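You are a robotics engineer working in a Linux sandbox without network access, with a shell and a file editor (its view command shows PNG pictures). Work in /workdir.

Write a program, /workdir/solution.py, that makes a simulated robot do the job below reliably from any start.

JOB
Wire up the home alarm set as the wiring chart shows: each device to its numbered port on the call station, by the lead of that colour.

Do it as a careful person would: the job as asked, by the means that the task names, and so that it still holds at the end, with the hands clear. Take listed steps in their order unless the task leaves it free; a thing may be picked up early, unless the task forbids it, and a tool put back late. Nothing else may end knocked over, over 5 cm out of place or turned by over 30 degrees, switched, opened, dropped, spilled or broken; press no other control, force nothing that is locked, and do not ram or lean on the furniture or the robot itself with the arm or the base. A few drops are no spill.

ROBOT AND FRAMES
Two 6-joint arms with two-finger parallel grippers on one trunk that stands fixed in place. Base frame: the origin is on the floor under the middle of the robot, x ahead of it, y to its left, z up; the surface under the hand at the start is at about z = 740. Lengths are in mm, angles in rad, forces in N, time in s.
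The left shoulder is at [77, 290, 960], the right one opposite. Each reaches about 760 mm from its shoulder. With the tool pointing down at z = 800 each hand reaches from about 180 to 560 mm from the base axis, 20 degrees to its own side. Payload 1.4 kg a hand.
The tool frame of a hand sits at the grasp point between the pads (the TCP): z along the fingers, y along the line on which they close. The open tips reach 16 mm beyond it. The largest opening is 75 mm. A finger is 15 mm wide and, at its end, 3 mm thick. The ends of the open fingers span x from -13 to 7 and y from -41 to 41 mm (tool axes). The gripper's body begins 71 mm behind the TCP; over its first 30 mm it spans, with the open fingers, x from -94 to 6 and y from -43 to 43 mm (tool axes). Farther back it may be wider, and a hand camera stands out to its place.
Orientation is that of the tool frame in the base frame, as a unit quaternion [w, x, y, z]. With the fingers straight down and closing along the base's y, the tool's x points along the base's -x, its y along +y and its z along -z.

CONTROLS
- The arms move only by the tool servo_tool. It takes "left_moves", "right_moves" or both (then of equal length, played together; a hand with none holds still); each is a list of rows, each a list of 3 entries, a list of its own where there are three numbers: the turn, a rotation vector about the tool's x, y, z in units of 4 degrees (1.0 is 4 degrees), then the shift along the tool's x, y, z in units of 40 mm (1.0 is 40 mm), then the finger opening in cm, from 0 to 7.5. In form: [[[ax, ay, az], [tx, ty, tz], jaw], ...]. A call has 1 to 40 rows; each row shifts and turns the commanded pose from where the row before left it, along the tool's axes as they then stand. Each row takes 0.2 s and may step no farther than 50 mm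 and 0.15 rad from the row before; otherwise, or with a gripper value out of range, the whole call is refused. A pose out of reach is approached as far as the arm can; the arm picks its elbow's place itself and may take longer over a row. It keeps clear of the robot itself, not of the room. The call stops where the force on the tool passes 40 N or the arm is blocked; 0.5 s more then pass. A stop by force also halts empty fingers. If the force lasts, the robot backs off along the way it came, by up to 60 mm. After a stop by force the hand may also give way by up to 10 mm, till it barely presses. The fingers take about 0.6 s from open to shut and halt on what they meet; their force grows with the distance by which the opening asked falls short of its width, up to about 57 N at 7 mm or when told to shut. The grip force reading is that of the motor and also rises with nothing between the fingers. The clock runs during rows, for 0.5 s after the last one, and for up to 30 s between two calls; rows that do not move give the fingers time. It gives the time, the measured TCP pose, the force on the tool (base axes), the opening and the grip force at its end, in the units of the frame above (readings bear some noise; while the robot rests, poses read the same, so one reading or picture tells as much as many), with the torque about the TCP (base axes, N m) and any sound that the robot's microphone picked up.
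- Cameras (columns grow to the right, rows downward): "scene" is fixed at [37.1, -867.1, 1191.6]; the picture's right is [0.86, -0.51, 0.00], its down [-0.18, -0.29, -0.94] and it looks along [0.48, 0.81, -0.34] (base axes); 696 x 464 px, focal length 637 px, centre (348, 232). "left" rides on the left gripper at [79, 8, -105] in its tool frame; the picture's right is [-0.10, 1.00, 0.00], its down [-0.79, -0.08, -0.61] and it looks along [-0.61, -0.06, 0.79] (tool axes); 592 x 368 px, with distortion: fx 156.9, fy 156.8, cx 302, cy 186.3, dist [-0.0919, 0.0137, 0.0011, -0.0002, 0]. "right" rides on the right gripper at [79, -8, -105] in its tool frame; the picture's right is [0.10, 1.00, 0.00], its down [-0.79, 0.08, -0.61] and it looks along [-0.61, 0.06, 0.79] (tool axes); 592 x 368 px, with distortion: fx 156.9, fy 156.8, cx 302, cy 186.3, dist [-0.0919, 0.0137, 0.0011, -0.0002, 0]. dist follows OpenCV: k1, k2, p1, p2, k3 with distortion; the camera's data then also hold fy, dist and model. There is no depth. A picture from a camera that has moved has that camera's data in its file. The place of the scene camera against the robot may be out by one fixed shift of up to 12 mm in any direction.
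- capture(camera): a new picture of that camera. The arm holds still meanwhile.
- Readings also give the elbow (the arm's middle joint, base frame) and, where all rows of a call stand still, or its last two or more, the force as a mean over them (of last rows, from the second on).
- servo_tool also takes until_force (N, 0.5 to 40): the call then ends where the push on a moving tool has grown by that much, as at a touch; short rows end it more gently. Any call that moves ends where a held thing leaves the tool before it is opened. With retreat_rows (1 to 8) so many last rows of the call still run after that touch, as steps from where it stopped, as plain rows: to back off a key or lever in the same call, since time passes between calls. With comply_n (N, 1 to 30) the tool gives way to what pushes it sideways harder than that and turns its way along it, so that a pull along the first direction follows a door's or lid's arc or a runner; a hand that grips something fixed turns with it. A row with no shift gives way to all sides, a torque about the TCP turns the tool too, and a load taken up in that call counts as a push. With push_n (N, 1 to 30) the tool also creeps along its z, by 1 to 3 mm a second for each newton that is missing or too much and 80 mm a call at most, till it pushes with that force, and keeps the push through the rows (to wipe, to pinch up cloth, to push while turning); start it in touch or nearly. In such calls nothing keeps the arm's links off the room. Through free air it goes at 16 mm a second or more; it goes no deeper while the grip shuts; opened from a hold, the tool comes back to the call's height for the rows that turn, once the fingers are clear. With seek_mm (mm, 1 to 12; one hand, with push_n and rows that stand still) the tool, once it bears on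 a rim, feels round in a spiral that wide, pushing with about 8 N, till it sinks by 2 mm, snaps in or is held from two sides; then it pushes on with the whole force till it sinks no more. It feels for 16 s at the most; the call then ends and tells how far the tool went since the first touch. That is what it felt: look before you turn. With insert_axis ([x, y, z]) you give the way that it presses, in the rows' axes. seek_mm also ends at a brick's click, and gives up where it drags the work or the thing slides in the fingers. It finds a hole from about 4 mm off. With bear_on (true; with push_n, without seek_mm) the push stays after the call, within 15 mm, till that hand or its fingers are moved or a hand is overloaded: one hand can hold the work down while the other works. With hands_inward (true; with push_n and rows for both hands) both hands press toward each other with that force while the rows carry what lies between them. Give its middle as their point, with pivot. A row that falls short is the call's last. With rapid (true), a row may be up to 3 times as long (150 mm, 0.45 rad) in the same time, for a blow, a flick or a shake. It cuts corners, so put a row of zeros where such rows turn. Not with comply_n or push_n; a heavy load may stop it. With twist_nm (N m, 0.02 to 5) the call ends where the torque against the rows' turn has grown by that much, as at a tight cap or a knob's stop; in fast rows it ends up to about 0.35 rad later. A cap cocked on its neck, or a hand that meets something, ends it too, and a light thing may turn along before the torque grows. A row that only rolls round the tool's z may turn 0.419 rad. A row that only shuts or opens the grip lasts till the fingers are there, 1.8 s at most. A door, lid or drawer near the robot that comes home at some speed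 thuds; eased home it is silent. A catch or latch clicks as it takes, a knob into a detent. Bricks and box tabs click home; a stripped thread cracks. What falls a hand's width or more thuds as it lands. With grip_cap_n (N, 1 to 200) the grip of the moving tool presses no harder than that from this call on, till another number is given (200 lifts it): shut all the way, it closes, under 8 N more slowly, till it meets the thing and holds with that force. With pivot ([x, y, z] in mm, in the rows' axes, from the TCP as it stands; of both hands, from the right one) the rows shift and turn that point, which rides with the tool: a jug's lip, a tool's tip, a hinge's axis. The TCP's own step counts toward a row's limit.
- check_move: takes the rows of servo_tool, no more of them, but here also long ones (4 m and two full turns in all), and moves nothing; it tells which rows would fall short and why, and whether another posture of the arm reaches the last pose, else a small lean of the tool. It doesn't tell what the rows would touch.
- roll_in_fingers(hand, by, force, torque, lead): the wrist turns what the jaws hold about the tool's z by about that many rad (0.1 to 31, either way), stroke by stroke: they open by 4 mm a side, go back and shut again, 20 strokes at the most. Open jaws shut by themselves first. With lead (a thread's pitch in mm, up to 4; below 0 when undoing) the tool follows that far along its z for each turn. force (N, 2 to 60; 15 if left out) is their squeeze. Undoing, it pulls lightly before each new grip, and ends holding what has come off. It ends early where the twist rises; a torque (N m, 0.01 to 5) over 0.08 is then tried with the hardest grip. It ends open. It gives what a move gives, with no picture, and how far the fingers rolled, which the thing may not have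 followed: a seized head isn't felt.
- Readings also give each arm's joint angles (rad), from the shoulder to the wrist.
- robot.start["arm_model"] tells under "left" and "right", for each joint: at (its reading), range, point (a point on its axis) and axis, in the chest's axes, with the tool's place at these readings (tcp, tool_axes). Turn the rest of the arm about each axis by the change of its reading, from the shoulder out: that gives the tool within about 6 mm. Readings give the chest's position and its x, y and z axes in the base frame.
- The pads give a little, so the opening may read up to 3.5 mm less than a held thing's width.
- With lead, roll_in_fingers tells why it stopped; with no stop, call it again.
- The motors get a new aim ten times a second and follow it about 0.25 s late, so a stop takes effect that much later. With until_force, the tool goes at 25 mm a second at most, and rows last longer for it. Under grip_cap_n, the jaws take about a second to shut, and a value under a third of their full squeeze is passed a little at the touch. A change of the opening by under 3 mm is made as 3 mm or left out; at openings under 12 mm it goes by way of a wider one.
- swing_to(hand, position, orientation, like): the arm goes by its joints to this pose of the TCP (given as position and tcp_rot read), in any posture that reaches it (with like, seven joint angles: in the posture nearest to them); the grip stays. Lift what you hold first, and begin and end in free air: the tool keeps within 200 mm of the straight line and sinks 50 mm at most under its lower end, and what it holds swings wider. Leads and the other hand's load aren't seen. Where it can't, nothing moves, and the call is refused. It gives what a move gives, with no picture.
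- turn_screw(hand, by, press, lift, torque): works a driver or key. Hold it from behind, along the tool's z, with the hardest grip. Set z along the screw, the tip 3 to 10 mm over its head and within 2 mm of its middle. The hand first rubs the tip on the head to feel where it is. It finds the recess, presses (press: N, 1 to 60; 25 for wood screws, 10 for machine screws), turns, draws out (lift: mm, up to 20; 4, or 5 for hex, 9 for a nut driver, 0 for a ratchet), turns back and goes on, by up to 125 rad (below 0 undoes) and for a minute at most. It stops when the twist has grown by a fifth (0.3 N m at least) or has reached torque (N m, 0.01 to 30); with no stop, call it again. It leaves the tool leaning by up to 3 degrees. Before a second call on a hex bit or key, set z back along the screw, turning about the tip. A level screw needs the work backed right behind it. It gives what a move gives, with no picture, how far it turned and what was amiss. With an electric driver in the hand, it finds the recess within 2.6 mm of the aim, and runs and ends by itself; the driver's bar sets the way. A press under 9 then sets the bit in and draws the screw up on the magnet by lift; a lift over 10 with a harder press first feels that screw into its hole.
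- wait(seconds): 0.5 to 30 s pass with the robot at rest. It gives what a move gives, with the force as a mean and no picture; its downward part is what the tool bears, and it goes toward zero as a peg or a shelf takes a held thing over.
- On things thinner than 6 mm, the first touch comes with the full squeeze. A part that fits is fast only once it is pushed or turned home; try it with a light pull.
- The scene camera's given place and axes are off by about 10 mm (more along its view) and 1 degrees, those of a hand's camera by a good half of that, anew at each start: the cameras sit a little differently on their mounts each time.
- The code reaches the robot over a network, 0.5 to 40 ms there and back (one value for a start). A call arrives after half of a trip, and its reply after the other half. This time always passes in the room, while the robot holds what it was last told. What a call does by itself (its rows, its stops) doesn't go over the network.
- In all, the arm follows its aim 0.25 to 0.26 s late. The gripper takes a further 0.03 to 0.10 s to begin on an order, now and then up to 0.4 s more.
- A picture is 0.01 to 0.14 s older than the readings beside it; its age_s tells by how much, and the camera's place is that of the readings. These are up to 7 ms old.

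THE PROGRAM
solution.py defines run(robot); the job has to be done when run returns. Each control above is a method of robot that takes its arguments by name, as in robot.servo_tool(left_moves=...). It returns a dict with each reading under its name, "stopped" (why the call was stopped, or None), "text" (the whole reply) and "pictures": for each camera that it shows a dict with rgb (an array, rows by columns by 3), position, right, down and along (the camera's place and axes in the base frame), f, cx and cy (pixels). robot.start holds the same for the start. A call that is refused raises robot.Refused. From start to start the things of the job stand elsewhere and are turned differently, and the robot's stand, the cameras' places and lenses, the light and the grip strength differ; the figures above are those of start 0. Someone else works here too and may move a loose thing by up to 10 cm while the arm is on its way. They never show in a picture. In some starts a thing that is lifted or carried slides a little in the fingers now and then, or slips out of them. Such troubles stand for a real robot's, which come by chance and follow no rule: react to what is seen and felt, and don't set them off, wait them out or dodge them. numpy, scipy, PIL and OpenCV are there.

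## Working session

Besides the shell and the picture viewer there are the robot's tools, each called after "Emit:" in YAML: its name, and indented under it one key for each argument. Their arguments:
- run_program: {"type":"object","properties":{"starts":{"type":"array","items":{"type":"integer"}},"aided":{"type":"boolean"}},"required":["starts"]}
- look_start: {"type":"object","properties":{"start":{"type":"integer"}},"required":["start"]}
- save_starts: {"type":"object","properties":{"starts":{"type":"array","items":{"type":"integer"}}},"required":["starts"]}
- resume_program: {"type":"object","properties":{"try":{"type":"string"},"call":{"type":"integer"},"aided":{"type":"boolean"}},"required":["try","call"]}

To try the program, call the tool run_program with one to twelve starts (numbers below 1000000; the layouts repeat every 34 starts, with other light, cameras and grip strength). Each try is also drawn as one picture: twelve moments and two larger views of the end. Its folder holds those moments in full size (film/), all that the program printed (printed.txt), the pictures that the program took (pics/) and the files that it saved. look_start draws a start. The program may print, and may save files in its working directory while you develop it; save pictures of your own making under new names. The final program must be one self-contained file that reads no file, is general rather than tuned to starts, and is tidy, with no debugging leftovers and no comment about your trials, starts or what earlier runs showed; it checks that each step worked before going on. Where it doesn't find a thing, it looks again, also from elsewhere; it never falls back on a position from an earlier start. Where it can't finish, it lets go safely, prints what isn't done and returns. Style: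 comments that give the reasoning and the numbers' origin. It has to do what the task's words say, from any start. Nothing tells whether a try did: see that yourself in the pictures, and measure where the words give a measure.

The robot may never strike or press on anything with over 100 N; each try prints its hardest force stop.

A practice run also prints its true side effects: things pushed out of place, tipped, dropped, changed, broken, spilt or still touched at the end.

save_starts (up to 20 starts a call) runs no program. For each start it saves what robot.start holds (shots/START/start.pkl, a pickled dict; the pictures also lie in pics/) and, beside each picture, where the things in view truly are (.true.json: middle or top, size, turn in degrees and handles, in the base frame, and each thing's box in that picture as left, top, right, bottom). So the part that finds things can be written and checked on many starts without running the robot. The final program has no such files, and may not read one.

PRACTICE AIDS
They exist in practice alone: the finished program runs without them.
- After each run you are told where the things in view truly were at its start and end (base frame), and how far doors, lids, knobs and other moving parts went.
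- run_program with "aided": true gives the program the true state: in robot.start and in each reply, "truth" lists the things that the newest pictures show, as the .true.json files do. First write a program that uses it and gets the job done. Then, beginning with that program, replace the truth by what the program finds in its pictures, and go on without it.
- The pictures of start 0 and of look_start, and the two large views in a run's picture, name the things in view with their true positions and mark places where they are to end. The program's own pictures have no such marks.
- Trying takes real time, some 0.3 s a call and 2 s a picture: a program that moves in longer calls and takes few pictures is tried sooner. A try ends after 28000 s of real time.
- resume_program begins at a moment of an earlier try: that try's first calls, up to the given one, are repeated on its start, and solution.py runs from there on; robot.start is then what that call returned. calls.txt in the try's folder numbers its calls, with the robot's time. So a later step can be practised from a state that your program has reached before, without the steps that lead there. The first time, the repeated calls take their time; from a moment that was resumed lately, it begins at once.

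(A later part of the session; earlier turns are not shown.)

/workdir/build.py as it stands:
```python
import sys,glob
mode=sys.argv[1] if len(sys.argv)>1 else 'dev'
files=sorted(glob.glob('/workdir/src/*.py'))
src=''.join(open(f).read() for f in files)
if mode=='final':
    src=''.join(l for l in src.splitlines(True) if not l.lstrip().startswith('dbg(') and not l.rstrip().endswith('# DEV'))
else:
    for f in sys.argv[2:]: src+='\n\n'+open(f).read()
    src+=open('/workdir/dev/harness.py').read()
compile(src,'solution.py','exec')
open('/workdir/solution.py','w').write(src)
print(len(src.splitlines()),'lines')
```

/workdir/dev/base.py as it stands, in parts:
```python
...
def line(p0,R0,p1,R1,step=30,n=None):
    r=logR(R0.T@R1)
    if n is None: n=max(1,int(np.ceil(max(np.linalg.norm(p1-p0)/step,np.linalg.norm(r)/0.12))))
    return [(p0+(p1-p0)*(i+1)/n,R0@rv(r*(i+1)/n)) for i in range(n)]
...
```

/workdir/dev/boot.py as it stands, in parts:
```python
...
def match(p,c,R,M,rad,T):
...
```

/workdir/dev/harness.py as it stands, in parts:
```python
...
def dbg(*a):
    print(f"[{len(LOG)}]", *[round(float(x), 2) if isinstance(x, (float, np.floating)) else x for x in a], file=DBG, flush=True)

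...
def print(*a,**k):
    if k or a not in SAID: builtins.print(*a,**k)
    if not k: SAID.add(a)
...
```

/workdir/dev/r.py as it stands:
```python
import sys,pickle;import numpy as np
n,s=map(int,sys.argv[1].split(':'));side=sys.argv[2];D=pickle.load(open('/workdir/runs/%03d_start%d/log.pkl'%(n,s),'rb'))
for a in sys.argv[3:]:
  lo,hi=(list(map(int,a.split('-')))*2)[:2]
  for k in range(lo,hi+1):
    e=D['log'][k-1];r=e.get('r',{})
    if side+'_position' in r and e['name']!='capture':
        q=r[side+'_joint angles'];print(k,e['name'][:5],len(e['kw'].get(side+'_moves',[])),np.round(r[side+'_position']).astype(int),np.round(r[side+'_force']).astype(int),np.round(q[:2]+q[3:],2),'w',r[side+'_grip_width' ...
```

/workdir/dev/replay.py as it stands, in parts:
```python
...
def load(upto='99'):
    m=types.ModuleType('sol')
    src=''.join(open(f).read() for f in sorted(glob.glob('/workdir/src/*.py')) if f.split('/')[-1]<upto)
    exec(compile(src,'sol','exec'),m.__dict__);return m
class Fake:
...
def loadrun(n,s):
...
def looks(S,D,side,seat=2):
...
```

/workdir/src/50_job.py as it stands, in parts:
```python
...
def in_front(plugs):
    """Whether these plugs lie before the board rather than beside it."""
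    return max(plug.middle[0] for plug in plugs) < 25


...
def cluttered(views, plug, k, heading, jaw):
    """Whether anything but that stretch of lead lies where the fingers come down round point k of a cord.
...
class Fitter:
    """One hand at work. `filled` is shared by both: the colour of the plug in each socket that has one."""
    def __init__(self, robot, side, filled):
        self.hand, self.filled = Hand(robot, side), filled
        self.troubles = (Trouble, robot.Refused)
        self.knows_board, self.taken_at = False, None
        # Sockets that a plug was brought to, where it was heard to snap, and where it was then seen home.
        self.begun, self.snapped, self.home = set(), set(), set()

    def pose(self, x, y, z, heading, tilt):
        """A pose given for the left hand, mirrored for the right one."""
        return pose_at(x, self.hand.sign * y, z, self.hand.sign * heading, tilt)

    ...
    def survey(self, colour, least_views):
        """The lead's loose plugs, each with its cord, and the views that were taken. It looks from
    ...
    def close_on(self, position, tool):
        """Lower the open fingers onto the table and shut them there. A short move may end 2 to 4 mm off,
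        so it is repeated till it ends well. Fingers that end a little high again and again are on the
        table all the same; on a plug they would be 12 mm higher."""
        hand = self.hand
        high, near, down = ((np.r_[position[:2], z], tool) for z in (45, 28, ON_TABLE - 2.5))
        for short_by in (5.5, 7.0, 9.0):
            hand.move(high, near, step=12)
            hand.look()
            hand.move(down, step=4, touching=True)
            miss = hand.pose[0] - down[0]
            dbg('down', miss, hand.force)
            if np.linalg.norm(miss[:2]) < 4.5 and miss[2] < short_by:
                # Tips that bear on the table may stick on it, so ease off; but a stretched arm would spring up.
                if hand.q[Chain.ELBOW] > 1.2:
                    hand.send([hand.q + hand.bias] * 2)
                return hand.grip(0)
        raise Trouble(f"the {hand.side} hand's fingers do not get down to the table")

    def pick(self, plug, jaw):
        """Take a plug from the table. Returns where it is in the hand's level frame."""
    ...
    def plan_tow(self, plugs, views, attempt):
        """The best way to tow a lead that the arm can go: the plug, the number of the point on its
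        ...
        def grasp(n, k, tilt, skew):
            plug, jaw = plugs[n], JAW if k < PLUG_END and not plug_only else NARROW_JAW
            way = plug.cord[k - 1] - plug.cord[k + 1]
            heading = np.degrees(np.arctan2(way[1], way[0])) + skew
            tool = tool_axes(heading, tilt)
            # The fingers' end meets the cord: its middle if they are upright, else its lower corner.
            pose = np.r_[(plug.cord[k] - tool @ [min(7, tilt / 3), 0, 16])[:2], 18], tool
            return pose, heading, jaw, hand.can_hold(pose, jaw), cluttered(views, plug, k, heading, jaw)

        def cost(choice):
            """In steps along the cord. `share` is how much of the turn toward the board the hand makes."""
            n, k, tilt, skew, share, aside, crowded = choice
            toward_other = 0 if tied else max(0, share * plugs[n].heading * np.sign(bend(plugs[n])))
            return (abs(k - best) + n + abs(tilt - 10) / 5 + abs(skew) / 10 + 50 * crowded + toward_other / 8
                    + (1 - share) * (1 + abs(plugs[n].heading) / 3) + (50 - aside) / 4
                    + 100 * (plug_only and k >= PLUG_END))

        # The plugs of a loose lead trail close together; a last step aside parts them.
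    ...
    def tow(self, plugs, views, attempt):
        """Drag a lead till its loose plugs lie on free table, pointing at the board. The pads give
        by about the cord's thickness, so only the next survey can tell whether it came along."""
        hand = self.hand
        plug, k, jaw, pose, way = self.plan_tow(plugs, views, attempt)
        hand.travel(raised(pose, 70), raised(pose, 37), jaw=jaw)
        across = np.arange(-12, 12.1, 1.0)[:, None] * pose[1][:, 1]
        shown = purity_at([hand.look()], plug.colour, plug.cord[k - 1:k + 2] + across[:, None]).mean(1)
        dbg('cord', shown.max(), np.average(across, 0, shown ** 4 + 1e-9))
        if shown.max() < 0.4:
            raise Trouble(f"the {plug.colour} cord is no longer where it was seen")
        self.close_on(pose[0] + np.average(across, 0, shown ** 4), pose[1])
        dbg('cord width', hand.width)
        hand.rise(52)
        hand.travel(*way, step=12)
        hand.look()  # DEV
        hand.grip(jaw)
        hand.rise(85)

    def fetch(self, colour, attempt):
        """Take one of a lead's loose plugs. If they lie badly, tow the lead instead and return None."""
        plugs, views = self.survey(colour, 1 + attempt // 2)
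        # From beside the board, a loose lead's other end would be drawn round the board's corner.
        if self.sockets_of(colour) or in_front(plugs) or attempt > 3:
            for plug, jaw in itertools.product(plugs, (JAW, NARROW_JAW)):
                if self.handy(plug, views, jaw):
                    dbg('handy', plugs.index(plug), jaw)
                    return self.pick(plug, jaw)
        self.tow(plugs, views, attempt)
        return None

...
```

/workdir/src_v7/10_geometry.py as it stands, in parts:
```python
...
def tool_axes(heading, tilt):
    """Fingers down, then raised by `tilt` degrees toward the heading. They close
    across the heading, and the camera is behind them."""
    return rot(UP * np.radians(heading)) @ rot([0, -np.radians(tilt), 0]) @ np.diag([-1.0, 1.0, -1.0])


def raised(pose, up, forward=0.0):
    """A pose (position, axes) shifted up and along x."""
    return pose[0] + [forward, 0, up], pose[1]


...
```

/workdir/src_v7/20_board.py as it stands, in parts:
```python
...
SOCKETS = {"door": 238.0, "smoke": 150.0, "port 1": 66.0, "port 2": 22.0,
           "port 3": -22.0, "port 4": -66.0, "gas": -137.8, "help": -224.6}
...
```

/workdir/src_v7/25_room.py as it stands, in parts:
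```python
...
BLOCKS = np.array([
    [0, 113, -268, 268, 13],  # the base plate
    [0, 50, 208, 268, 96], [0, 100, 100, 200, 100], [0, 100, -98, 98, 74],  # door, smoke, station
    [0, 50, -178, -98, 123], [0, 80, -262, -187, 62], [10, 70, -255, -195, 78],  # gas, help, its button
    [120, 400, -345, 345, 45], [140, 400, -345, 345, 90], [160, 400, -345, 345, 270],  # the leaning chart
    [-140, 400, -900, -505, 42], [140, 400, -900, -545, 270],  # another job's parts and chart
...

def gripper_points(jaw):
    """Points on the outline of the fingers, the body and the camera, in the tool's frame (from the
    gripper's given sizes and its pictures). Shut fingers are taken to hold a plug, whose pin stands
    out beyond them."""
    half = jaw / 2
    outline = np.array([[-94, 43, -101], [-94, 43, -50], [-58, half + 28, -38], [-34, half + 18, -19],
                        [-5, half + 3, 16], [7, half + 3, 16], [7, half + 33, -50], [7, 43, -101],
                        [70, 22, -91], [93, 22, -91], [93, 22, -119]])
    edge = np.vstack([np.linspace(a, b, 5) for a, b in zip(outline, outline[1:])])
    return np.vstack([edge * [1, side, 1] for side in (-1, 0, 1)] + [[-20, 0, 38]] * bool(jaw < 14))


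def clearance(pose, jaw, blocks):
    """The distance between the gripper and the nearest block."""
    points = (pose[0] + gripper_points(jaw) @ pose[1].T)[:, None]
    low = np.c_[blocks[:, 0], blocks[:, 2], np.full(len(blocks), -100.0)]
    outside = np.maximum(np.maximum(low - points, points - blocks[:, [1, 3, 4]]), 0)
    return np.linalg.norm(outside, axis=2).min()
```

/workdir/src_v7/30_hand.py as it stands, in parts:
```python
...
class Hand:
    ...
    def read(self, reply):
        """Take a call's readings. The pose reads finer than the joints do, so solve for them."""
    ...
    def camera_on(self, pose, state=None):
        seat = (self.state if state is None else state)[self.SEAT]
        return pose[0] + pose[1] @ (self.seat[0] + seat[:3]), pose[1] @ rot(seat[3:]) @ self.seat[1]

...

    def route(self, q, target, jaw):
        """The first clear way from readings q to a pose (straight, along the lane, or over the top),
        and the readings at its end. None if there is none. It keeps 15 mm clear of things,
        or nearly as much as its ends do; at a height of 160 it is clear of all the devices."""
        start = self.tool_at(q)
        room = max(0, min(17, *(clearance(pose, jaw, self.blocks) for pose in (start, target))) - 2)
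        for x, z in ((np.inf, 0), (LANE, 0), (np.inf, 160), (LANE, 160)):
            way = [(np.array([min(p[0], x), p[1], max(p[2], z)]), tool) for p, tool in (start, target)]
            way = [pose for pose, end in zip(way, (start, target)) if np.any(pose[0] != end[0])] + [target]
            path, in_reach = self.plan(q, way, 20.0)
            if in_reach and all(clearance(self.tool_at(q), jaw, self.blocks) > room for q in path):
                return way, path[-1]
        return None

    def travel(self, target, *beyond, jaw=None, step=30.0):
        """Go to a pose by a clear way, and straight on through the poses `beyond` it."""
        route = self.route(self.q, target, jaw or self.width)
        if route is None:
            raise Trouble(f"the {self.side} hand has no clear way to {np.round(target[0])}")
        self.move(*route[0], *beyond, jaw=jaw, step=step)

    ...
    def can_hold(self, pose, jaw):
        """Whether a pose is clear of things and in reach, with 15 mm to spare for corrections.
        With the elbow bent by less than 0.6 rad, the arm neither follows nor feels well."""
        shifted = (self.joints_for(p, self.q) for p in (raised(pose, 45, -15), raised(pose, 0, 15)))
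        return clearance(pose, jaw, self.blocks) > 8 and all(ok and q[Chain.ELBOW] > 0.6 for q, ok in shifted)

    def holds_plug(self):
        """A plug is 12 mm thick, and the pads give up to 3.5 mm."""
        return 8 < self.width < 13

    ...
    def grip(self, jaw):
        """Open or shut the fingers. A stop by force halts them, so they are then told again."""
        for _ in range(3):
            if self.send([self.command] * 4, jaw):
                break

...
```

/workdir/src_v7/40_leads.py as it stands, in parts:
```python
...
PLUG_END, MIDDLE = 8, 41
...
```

View /workdir/view/m.png

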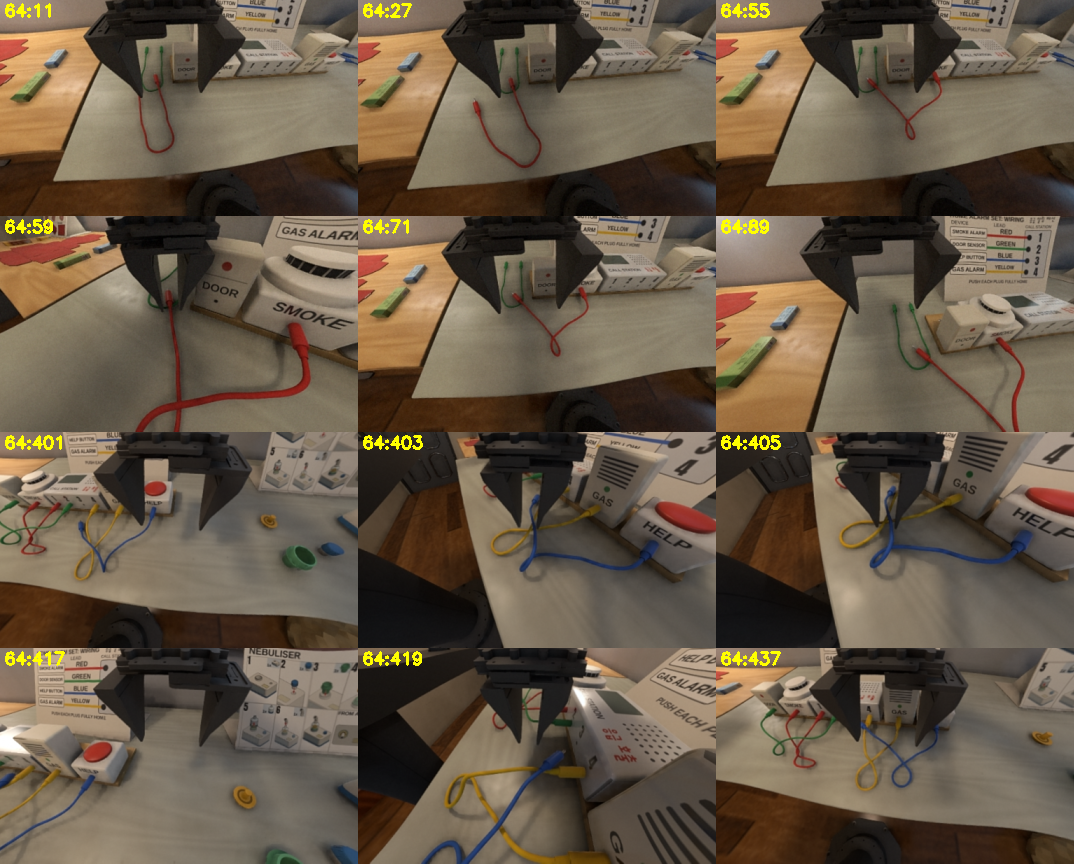

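```bash
cd /workdir && cp -r src src_v8 && python - <<'E'
p='src/25_room.py';t=open(p).read()
old=t[t.index('def gripper_points'):]
new='''def gripper_points(jaw):
    """Points on the fingers, the body and the camera, in the tool's frame (from the gripper's given
    sizes and its pictures). They cover the sides as well as the outline, lest a block's corner get
    between them. Shut fingers are taken to hold a plug, whose pin stands out beyond them."""
    half = jaw / 2
    nose = np.array([[-94, 43, -101], [-94, 43, -50], [-58, half + 28, -38], [-34, half + 18, -19], [-5, half + 3, 16]])
    back = np.array([[7, 43, -101], [7, half + 33, -50], [7, half + 28, -38], [7, half + 18, -19], [7, half + 3, 16]])
    camera = np.array([[7, 43, -101], [70, 22, -91], [93, 22, -91], [93, 22, -119]])
    lines = [*np.linspace(nose, back, 8), camera]
    side = np.vstack([np.linspace(line[:-1], line[1:], 4).reshape(-1, 3) for line in lines])
    return np.vstack([side * [1, sign, 1] for sign in (-1, 0, 1)] + [[-20, 0, 38]] * bool(jaw < 14))


def distance_to(blocks, points):
    """The least distance between any of the points and any of the blocks."""
    low = np.c_[blocks[:, 0], blocks[:, 2], np.full(len(blocks), -100.0)]
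    outside = np.maximum(np.maximum(low - points[:, None], points[:, None] - blocks[:, [1, 3, 4]]), 0)
    return np.linalg.norm(outside, axis=2).min()


def clearance(pose, jaw, blocks):
    return distance_to(blocks, pose[0] + gripper_points(jaw) @ pose[1].T)
'''
open(p,'w').write(t.replace(old,new))
E
cat > dev/t_clear.py <<'E'
import sys;sys.path.insert(0,'dev')
from replay import *
import re
from scipy.spatial.transform import Rotation
def loaddir(d):
    m=types.ModuleType('sol');exec(compile(''.join(open(f).read() for f in sorted(glob.glob('/workdir/%s/*.py'%d))),'sol','exec'),m.__dict__);return m
A,B=loaddir('src_v8'),loaddir('src');n=0
for d in sorted(glob.glob('runs/029*')+glob.glob('runs/03[0-5]*')):
    try:D=pickle.load(open(d+'/log.pkl','rb'))
    except: continue
    head=None
    for l in open(d+'/dbg.txt'):
        m=re.match(r'\[(\d+)\] tow (\w+) \d+ (\d+) (\S+) .*?\[(.*?)\]',l)
        if m: P=np.array(m.group(5).split(),float);k=int(m.group(3));tilt=float(m.group(4));desc=l.strip()
        if ' handy ' in l: P=None
        m=re.match(r'\[(\d+)\] down \[(.*?)\]',l)
        if m and P is not None:
            e=D['log'][int(m.group(1))-1]
            if e['name']!='servo_tool':continue
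            side=list(e['kw'])[0].split('_')[0];w,x,y,z=e['r'][side+'_tcp_rot'];T=Rotation.from_quat([x,y,z,w]).as_matrix()
            h=np.degrees(np.arctan2(-T[0,1],T[1,1]));pose=P,A.tool_axes(h,tilt);jaw=30 if k<8 else 21
            a,b=A.clearance(pose,jaw,A.BLOCKS),B.clearance(pose,jaw,B.BLOCKS);n+=1
            if b<9.5 : print(d[5:],desc[:60],'h',round(h),'old %.1f new %.1f'%(a,b),'dz',m.group(2).split()[2])
            P=None
print(n)
t=time.time()
for _ in range(100):B.clearance(pose,21,B.BLOCKS)
print((time.time()-t)*10,'ms')
t=time.time()
for _ in range(100):A.clearance(pose,21,B.BLOCKS)
print((time.time()-t)*10,'ms')
E
python dev/t_clear.py; python dev/r.py 35:87 left 88 90-96
```

```text
029_start18 [169] tow yellow 0 25 10 0 1 50 0 [ -45.3 -296.6   18. ] [-1 h -10 old 6.3 new 4.1 dz 5.2
029_start18 [241] tow blue 0 25 25 0 1 50 0 [ 121.6 -455.5   18. ] [-170 h 27 old 8.8 new 9.0 dz 7.2
029_start27 [208] tow blue 1 27 10 0 1 50 0 [  89.2 -461.4   18. ] [-181 h 20 old 9.5 new 8.7 dz 2.7
029_start31 [237] tow blue 1 29 10 -25 1 50 0 [ 104.7 -370.5   18. ] [-1 h -25 old 11.6 new 0.0 dz 3.7
029_start32 [271] tow blue 0 25 10 -25 1 50 0 [  59.5 -330.1   18. ] [-1 h -48 old 9.2 new 8.1 dz 3.4
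029_start33 [75] tow green 1 25 10 25 1 50 0 [ 65.3 355.7  18. ] [-177.4 h 29 old 6.1 new 4.0 dz 5.8
029_start52 [186] tow yellow 0 27 10 0 1 50 0 [ -55.1 -294.5   18. ] [-1 h -17 old 11.2 new 9.2 dz 3.7
030_start61 [260] tow blue 1 27 10 0 1 50 0 [  89.2 -462.5   18. ] [-183 h 17 old 8.9 new 7.9 dz 3.7
030_start64 [13] tow red 0 17 0 0 1 50 0 [-52.7 298.3  18. ] [-137.9  24 h 19 old 12.5 new 4.5 dz 2.6
030_start64 [236] tow green 1 25 10 0 1 50 0 [ 42.9 355.6  18. ] [-177.3 h 6 old 9.3 new 9.3 dz 4.
030_start64 [408] tow blue 0 19 10 0 1 50 0 [ -22.9 -464.8   18. ] [-146 h 20 old 8.0 new 6.4 dz 3.7
030_start64 [976] tow red 0 1 10 0 1 0 0 [-54.3 277.1  18. ] [-57.5 350. h 68 old 15.4 new 7.4 dz 2.5
030_start65 [292] tow blue 1 29 10 -25 1 50 0 [ 103.3 -370.8   18. ] [-1 h -26 old 12.8 new 0.0 dz 2.6
031_start100 [237] tow blue 0 25 10 -25 1 50 0 [  61.2 -331.    18. ] [-1 h -49 old 11.3 new 9.4 dz 3.7
031_start433 [208] tow blue 0 25 10 0 1 50 0 [  55.8 -386.2   18. ] [-177 h 9 old 8.3 new 8.3 dz 1.6
031_start655 [214] tow blue 0 25 42 -25 1 50 0 [ 130.5 -398.4   18. ] [-1 h 18 old 8.7 new 8.7 dz 2.
031_start766 [73] tow green 0 33 25 0 1 50 0 [ 89.3 365.8  18. ] [-175.5  h -12 old 7.3 new 7.0 dz 1.1
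031_start766 [157] tow yellow 0 25 10 0 1 50 0 [ -45.7 -296.4   18. ] [-1 h -13 old 9.1 new 6.6 dz 4.2
031_start877 [240] tow blue 1 27 10 0 1 50 0 [  89.4 -461.7   18. ] [-182 h 16 old 9.3 new 8.5 dz 2.7
031_start877 [256] tow blue 1 27 10 0 1 50 0 [  88.9 -462.3   18. ] [-181 h 17 old 9.0 new 8.1 dz 3.2
032_start64 [13] tow red 0 17 0 0 1 50 0 [-52.8 298.7  18. ] [-137.9  24 h 19 old 13.1 new 4.7 dz 2.5
032_start64 [284] tow yellow 0 9 10 -25 1 0 0 [ -77.4 -191.2   18. ] [ - h -58 old 8.4 new 8.4 dz 4.5
032_start64 [328] tow blue 0 19 10 0 1 50 0 [ -16.3 -463.7   18. ] [-146 h 18 old 8.4 new 7.2 dz 3.6
032_start70 [499] tow blue 0 1 10 0 1 0 0 [ -58.2 -190.6   18. ] [ -57.5 h 98 old 9.4 new 9.4 dz 3.4
032_start76 [117] tow green 1 25 25 0 1 50 0 [ 97.  380.8  18. ] [-176.7 h 25 old 15.8 new 7.2 dz 5.9
032_start78 [446] tow blue 0 3 10 25 1 0 0 [-59.1 -24.   18. ] [ -67.5 - h 103 old 8.8 new 8.8 dz 3.7
032_start86 [265] tow yellow 0 25 10 0 1 50 0 [ -45.7 -297.1   18. ] [-1 h -9 old 5.7 new 3.7 dz 4.8
032_start87 [207] tow green 0 7 -10 -25 1 0 1 [-54.4  34.9  18. ] [-88.5 h -105 old 8.6 new 8.6 dz 4.8
032_start87 [309] tow blue 1 25 42 0 1 50 0 [ 112.1 -384.4   18. ] [-183 h -29 old 10.6 new 4.6 dz 3.5
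032_start91 [97] tow red 0 9 25 -25 1 0 0 [-78.3 205.5  18. ] [-98.4 369 h 13 old 7.0 new 7.0 dz 2.9
034_start2043 [268] tow blue 0 7 10 25 1 0 0 [ -41.7 -277.9   18. ] [ -87. h -55 old 11.9 new 1.2 dz 3.7
034_start2055 [69] tow green 1 27 10 0 1 50 0 [ 73.1 398.7  18. ] [-179.9  h -33 old 8.0 new 8.0 dz 3.
035_start64 [55] tow red 0 11 10 0 1 0 0 [-26.7 286.7  18. ] [-107.3  32 h 38 old 12.5 new 0.0 dz 22.5
035_start64 [71] tow red 0 11 10 0 1 0 0 [-26.7 286.5  18. ] [-107.4  36 h 37 old 12.9 new 0.0 dz 22.7
035_start64 [211] tow green 0 5 10 -25 1 0 1 [-74.6  57.9  18. ] [-77.5  h -66 old 6.7 new 6.6 dz 4.1
035_start64 [321] tow blue 0 21 10 25 1 50 0 [ -31.9 -468.8   18. ] [-15 h 48 old 8.2 new 6.5 dz 3.6
035_start70 [376] tow blue 0 5 25 0 1 0 0 [-58.  -37.1  18. ] [ -78.4 -3 h 32 old 5.2 new 5.2 dz 4.2
035_start78 [173] tow green 0 5 10 -25 1 0 1 [-78.7  55.8  18. ] [-77.5  h -63 old 7.8 new 8.0 dz 4.3
035_start78 [404] tow blue 0 1 42 0 1 0 0 [-47.6 -11.6  18. ] [ -63.5 -3 h 74 old 5.4 new 5.1 dz 3.
035_start86 [164] tow green 0 5 25 0 1 0 1 [-61.   44.1  18. ] [-78.4 39 h -42 old 5.9 new 5.9 dz 3.3
035_start86 [230] tow yellow 0 27 10 0 1 50 0 [ -55.5 -293.3   18. ] [-1 h -13 old 5.9 new 5.9 dz 4.5
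035_start86 [302] tow blue 0 25 25 0 1 50 0 [ 120.  -455.3   18. ] [-172 h 28 old 9.0 new 9.1 dz 5.6
035_start87 [224] tow green 0 23 25 -25 1 0 0 [-74.1 210.7  18. ] [-145. h 5 old 7.4 new 7.4 dz 4.4
035_start87 [250] tow green 0 11 -10 25 1 0 0 [-52.1 270.5  18. ] [-106. h 67 old 9.8 new 5.9 dz 4.3
035_start87 [331] tow blue 1 25 42 0 1 50 0 [ 109.8 -383.3   18. ] [-183 h -31 old 10.9 new 5.0 dz 3.4
218
0.33680200576782227 ms
0.19314050674438477 ms
88 servo 23 [509 306 790] [1 1 2] [-0.17  1.08  1.01  1.35  0.91 -1.95] w 21.1  
90 servo 4 [508 308 765] [0 0 2] [-0.18  1.11  1.05  1.27  0.91 -1.95] w 21.1  
92 servo 5 [509 306 753] [-1  2  6] [-0.17  1.13  1.06  1.24  0.91 -1.95] w 21.1  
93 servo 4 [509 306 753] [-2  0  5] [-0.17  1.13  1.06  1.24  0.91 -1.95] w 0.0  
94 servo 4 [512 306 786] [ 1  1 -3] [-0.17  1.08  1.02  1.32  0.91 -1.95] w 0.0  
95 swing 0 [512 307 785] [0 0 0] [-0.17  1.08  1.02  1.32  0.91 -1.95] w 0.0  
96 servo 4 [512 307 785] [-2  0  0] [-0.17  1.08  1.02  1.32  0.91 -1.95] w 30.0  
```

```bash
cd /workdir && python - <<'E'
def sub(p,pairs):
    t=open(p).read()
    for a,b in pairs:
        assert t.count(a)==1,(p,a,t.count(a))
        t=t.replace(a,b)
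    open(p,'w').write(t)
sub('src/30_hand.py',[
('def route(self, q, target, jaw):','def route(self, q, target, jaw, margin=17):'),
('''        and the readings at its end. None if there is none. It keeps 15 mm clear of things,
        or nearly as much as its ends do; at a height of 160 it is clear of all the devices."""
''','''        and the readings at its end. None if there is none. It keeps about `margin` clear of things,
        or as much as its ends do; at a height of 160 it is clear of all the devices."""
'''),
('room = max(0, min(17, *(','room = max(0, min(margin, *('),
('''        """Go to a pose by a clear way, and straight on through the poses `beyond` it."""
        route = self.route(self.q, target, jaw or self.width)
''','''        """Go to a pose by a clear way, and straight on through the poses `beyond` it. The hand is
        never quite where a plan had it, so a narrower way will do if there is no other."""
        jaw_on_way = jaw or self.width
        route = self.route(self.q, target, jaw_on_way) or self.route(self.q, target, jaw_on_way, 8)
'''),
('''    def holds_plug(self):''','''    def sees(self, pose, point):
        """Whether no block stands between a point and the camera of the tool at this pose."""
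        return distance_to(BLOCKS, np.linspace(self.camera_on(pose)[0], point, 20)) > 3

    def holds_plug(self):'''),
])
sub('src/50_job.py',[
('''        self.knows_board, self.taken_at = False, None
''','''        self.knows_board, self.taken_at, self.towed_at = False, None, []
'''),
('''            return pose, heading, jaw, hand.can_hold(pose, jaw), cluttered(views, plug, k, heading, jaw)
''','''            possible = hand.sees(raised(pose, 37), plug.cord[k]) and hand.can_hold(pose, jaw)
            return pose, heading, jaw, possible, cluttered(views, plug, k, heading, jaw)

        @functools.cache
        def failures(n, k):
            """How often a tow has begun at this point: it failed, or the lead would be gone from there."""
            return sum(np.linalg.norm(plugs[n].cord[:k + 1][-1] - point) < 12 for point in self.towed_at)
'''),
('''                    + 100 * (plug_only and k >= PLUG_END))
''','''                    + 100 * (plug_only and k >= PLUG_END) + 20 * failures(n, k))
'''),
('''        plug, k, jaw, pose, way = self.plan_tow(plugs, views, attempt)
''','''        plug, k, jaw, pose, way = self.plan_tow(plugs, views, attempt)
        self.towed_at.append(plug.cord[k])
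'''),
('in_front(plugs) or attempt > 3:','in_front(plugs) or attempt > 5:'),
('''                return hand.grip(0)
''','''                return hand.grip(0)
            if miss[2] > 18:  # the gripper has come down on something taller than a plug
                break
'''),
])
E
cat > dev/t_replan.py <<'E'
import sys;sys.path.insert(0,'dev')
from replay import *
import re,os
from multiprocessing import Pool
ORDER=[('smoke','red'),('port 1','red'),('door','green'),('port 2','green'),('gas','yellow'),('port 4','yellow'),('help','blue'),('port 3','blue')]
Fake.Refused=KeyError
def job(a):
    cv2.setNumThreads(1);d,side=a;S=load();n,s=int(d.split('/')[-1][:3]),int(d.split('start')[1]);D=loadrun(n,s)
    T=[];nf=0;att=0;done=set()
    for l in open(d+'/dbg.txt'):
        if 'DROP' in l: break
        m=re.match(r'\[(\d+)\] (\w+) (.*)',l)
        if not m: continue
        if m.group(2)=='AIMED': done.add(m.group(3).split(' [')[0]);nf=len(done);att=0
        if m.group(2)=='survey': nv=int(m.group(3).split()[1])
        if m.group(2)=='tow':
            if (nf<4)==(side=='left'): T.append((int(m.group(1)),nv,nf,att,m.group(3)))
            att+=1
    if not T: return []
    L=[];out=[];towed=[]
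    for H,v in looks(S,D,side):
        L.append((v,H.state.copy(),H.q.copy()))
        if v.e['num']>=T[-1][0]:break
    for call,nv,nf,att,old in T:
        l=[x for x in L if x[0].e['num']<=call][-nv:];filled=dict(ORDER[:nf]);colour=ORDER[nf][1]
        F=S.Fitter(Fake(D['start']),side,filled);H=F.hand;H.state,H.q=l[-1][1:];F.towed_at=towed
        H.blocks=np.vstack([S.BLOCKS,*([-40 if att%3==2 else -90,0,S.SOCKETS[x]-8,S.SOCKETS[x]+8,41] for x in filled)])
        H.travel=lambda *a,**k:None;it=iter([x[0] for x in l]*6);H.look=lambda:next(it);got=[];S.dbg=lambda *a:got.append(a)
        t=time.time()
        try:
            plugs,views=F.survey(colour,nv);plug,k,*_=F.plan_tow(plugs,views,att);new=' '.join(map(str,got[-1][1:9]));towed.append(plug.cord[k])
        except S.Trouble as e:new=str(e)
        out.append((n,s,call,nf,att,old.split(' [')[0],new,round(time.time()-t,1)))
    return out
if __name__=='__main__':
    ds=[d for p in sys.argv[1:] for d in sorted(glob.glob('/workdir/runs/%s_*'%p))]
    with Pool(2) as P: R=sum(P.map(job,[(d,s) for d in ds for s in ('left','right')],1),[])
    for r in R:
        if r[5]!=r[6]:print(*r,sep=' | ')
    print(len(R),'tows; slowest',max(r[7] for r in R))
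E
time OMP_NUM_THREADS=1 OPENBLAS_NUM_THREADS=1 python dev/t_replan.py 029 030 031 032 034 035
```

```text
29 | 18 | 75 | 2 | 0 | green 0 31 42 0 1 50 0 | green 0 29 42 -25 1 50 0 | 0.9
29 | 18 | 169 | 4 | 0 | yellow 0 25 10 0 1 50 0 | yellow 0 27 10 0 1 50 0 | 1.0
29 | 18 | 259 | 6 | 1 | blue 0 27 25 -25 1 50 0 | blue 0 29 25 -25 1 50 0 | 0.6
29 | 31 | 95 | 2 | 0 | green 1 25 42 0 1 50 0 | green 1 29 25 0 1 50 0 | 2.0
29 | 31 | 237 | 6 | 0 | blue 1 29 10 -25 1 50 0 | blue 1 35 10 0 1 50 0 | 0.9
29 | 33 | 75 | 2 | 0 | green 1 25 10 25 1 50 0 | green 1 35 10 0 1 50 0 | 0.8
30 | 64 | 13 | 0 | 0 | red 0 17 0 0 1 50 0 | red 1 17 10 0 1 50 0 | 0.9
31 | 766 | 73 | 2 | 0 | green 0 33 25 0 1 50 0 | green 0 31 42 0 1 50 0 | 0.7
31 | 766 | 157 | 4 | 0 | yellow 0 25 10 0 1 50 0 | yellow 0 27 10 0 1 50 0 | 0.8
31 | 766 | 247 | 6 | 1 | blue 0 27 25 -25 1 50 0 | blue 0 29 25 -25 1 50 0 | 0.6
31 | 877 | 256 | 6 | 1 | blue 1 27 10 0 1 50 0 | blue 0 27 10 0 1 50 0 | 0.9
31 | 988 | 67 | 1 | 0 | red 0 7 10 0 1 0 0 | red 0 9 10 0 1 0 0 | 0.3
32 | 64 | 13 | 0 | 0 | red 0 17 0 0 1 50 0 | red 1 17 10 0 1 50 0 | 0.8
32 | 87 | 69 | 2 | 0 | green 0 27 42 0 1 50 0 | green 0 25 42 0 1 50 0 | 0.7
34 | 2043 | 268 | 7 | 0 | blue 0 7 10 25 1 0 0 | blue 0 3 10 0 1 0 0 | 0.4
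34 | 2045 | 223 | 6 | 1 | blue 1 31 42 25 1 50 0 | blue 0 41 42 -25 1 50 0 | 1.0
35 | 64 | 55 | 1 | 0 | red 0 11 10 0 1 0 0 | red 0 9 -10 25 1 0 0 | 0.3
35 | 64 | 71 | 1 | 1 | red 0 11 10 0 1 0 0 | red 0 19 10 25 1 0 0 | 0.3
35 | 87 | 69 | 2 | 0 | green 0 35 0 155 1 50 0 | green 0 37 42 25 0.5 50 0 | 1.1
35 | 87 | 78 | 2 | 1 | green 0 35 0 155 1 50 0 | green 0 41 0 -155 1 50 0 | 0.9
35 | 87 | 164 | 3 | 1 | green 0 39 10 25 1 0 0 | green 0 37 25 -155 1 0 0 | 0.9
35 | 87 | 250 | 3 | 6 | green 0 11 -10 25 1 0 0 | green 0 29 25 25 1 0 0 | 2.1
35 | 87 | 331 | 5 | 0 | blue 1 25 42 0 1 50 0 | yellow 0 17 25 0 1 0 0 | 1.5
125 tows; slowest 2.3
real	3m12.320s
user	6m8.108s
sys	0m2.935s
```

```bash
cd /workdir && python build.py dev
```

```text
1326 lines
```

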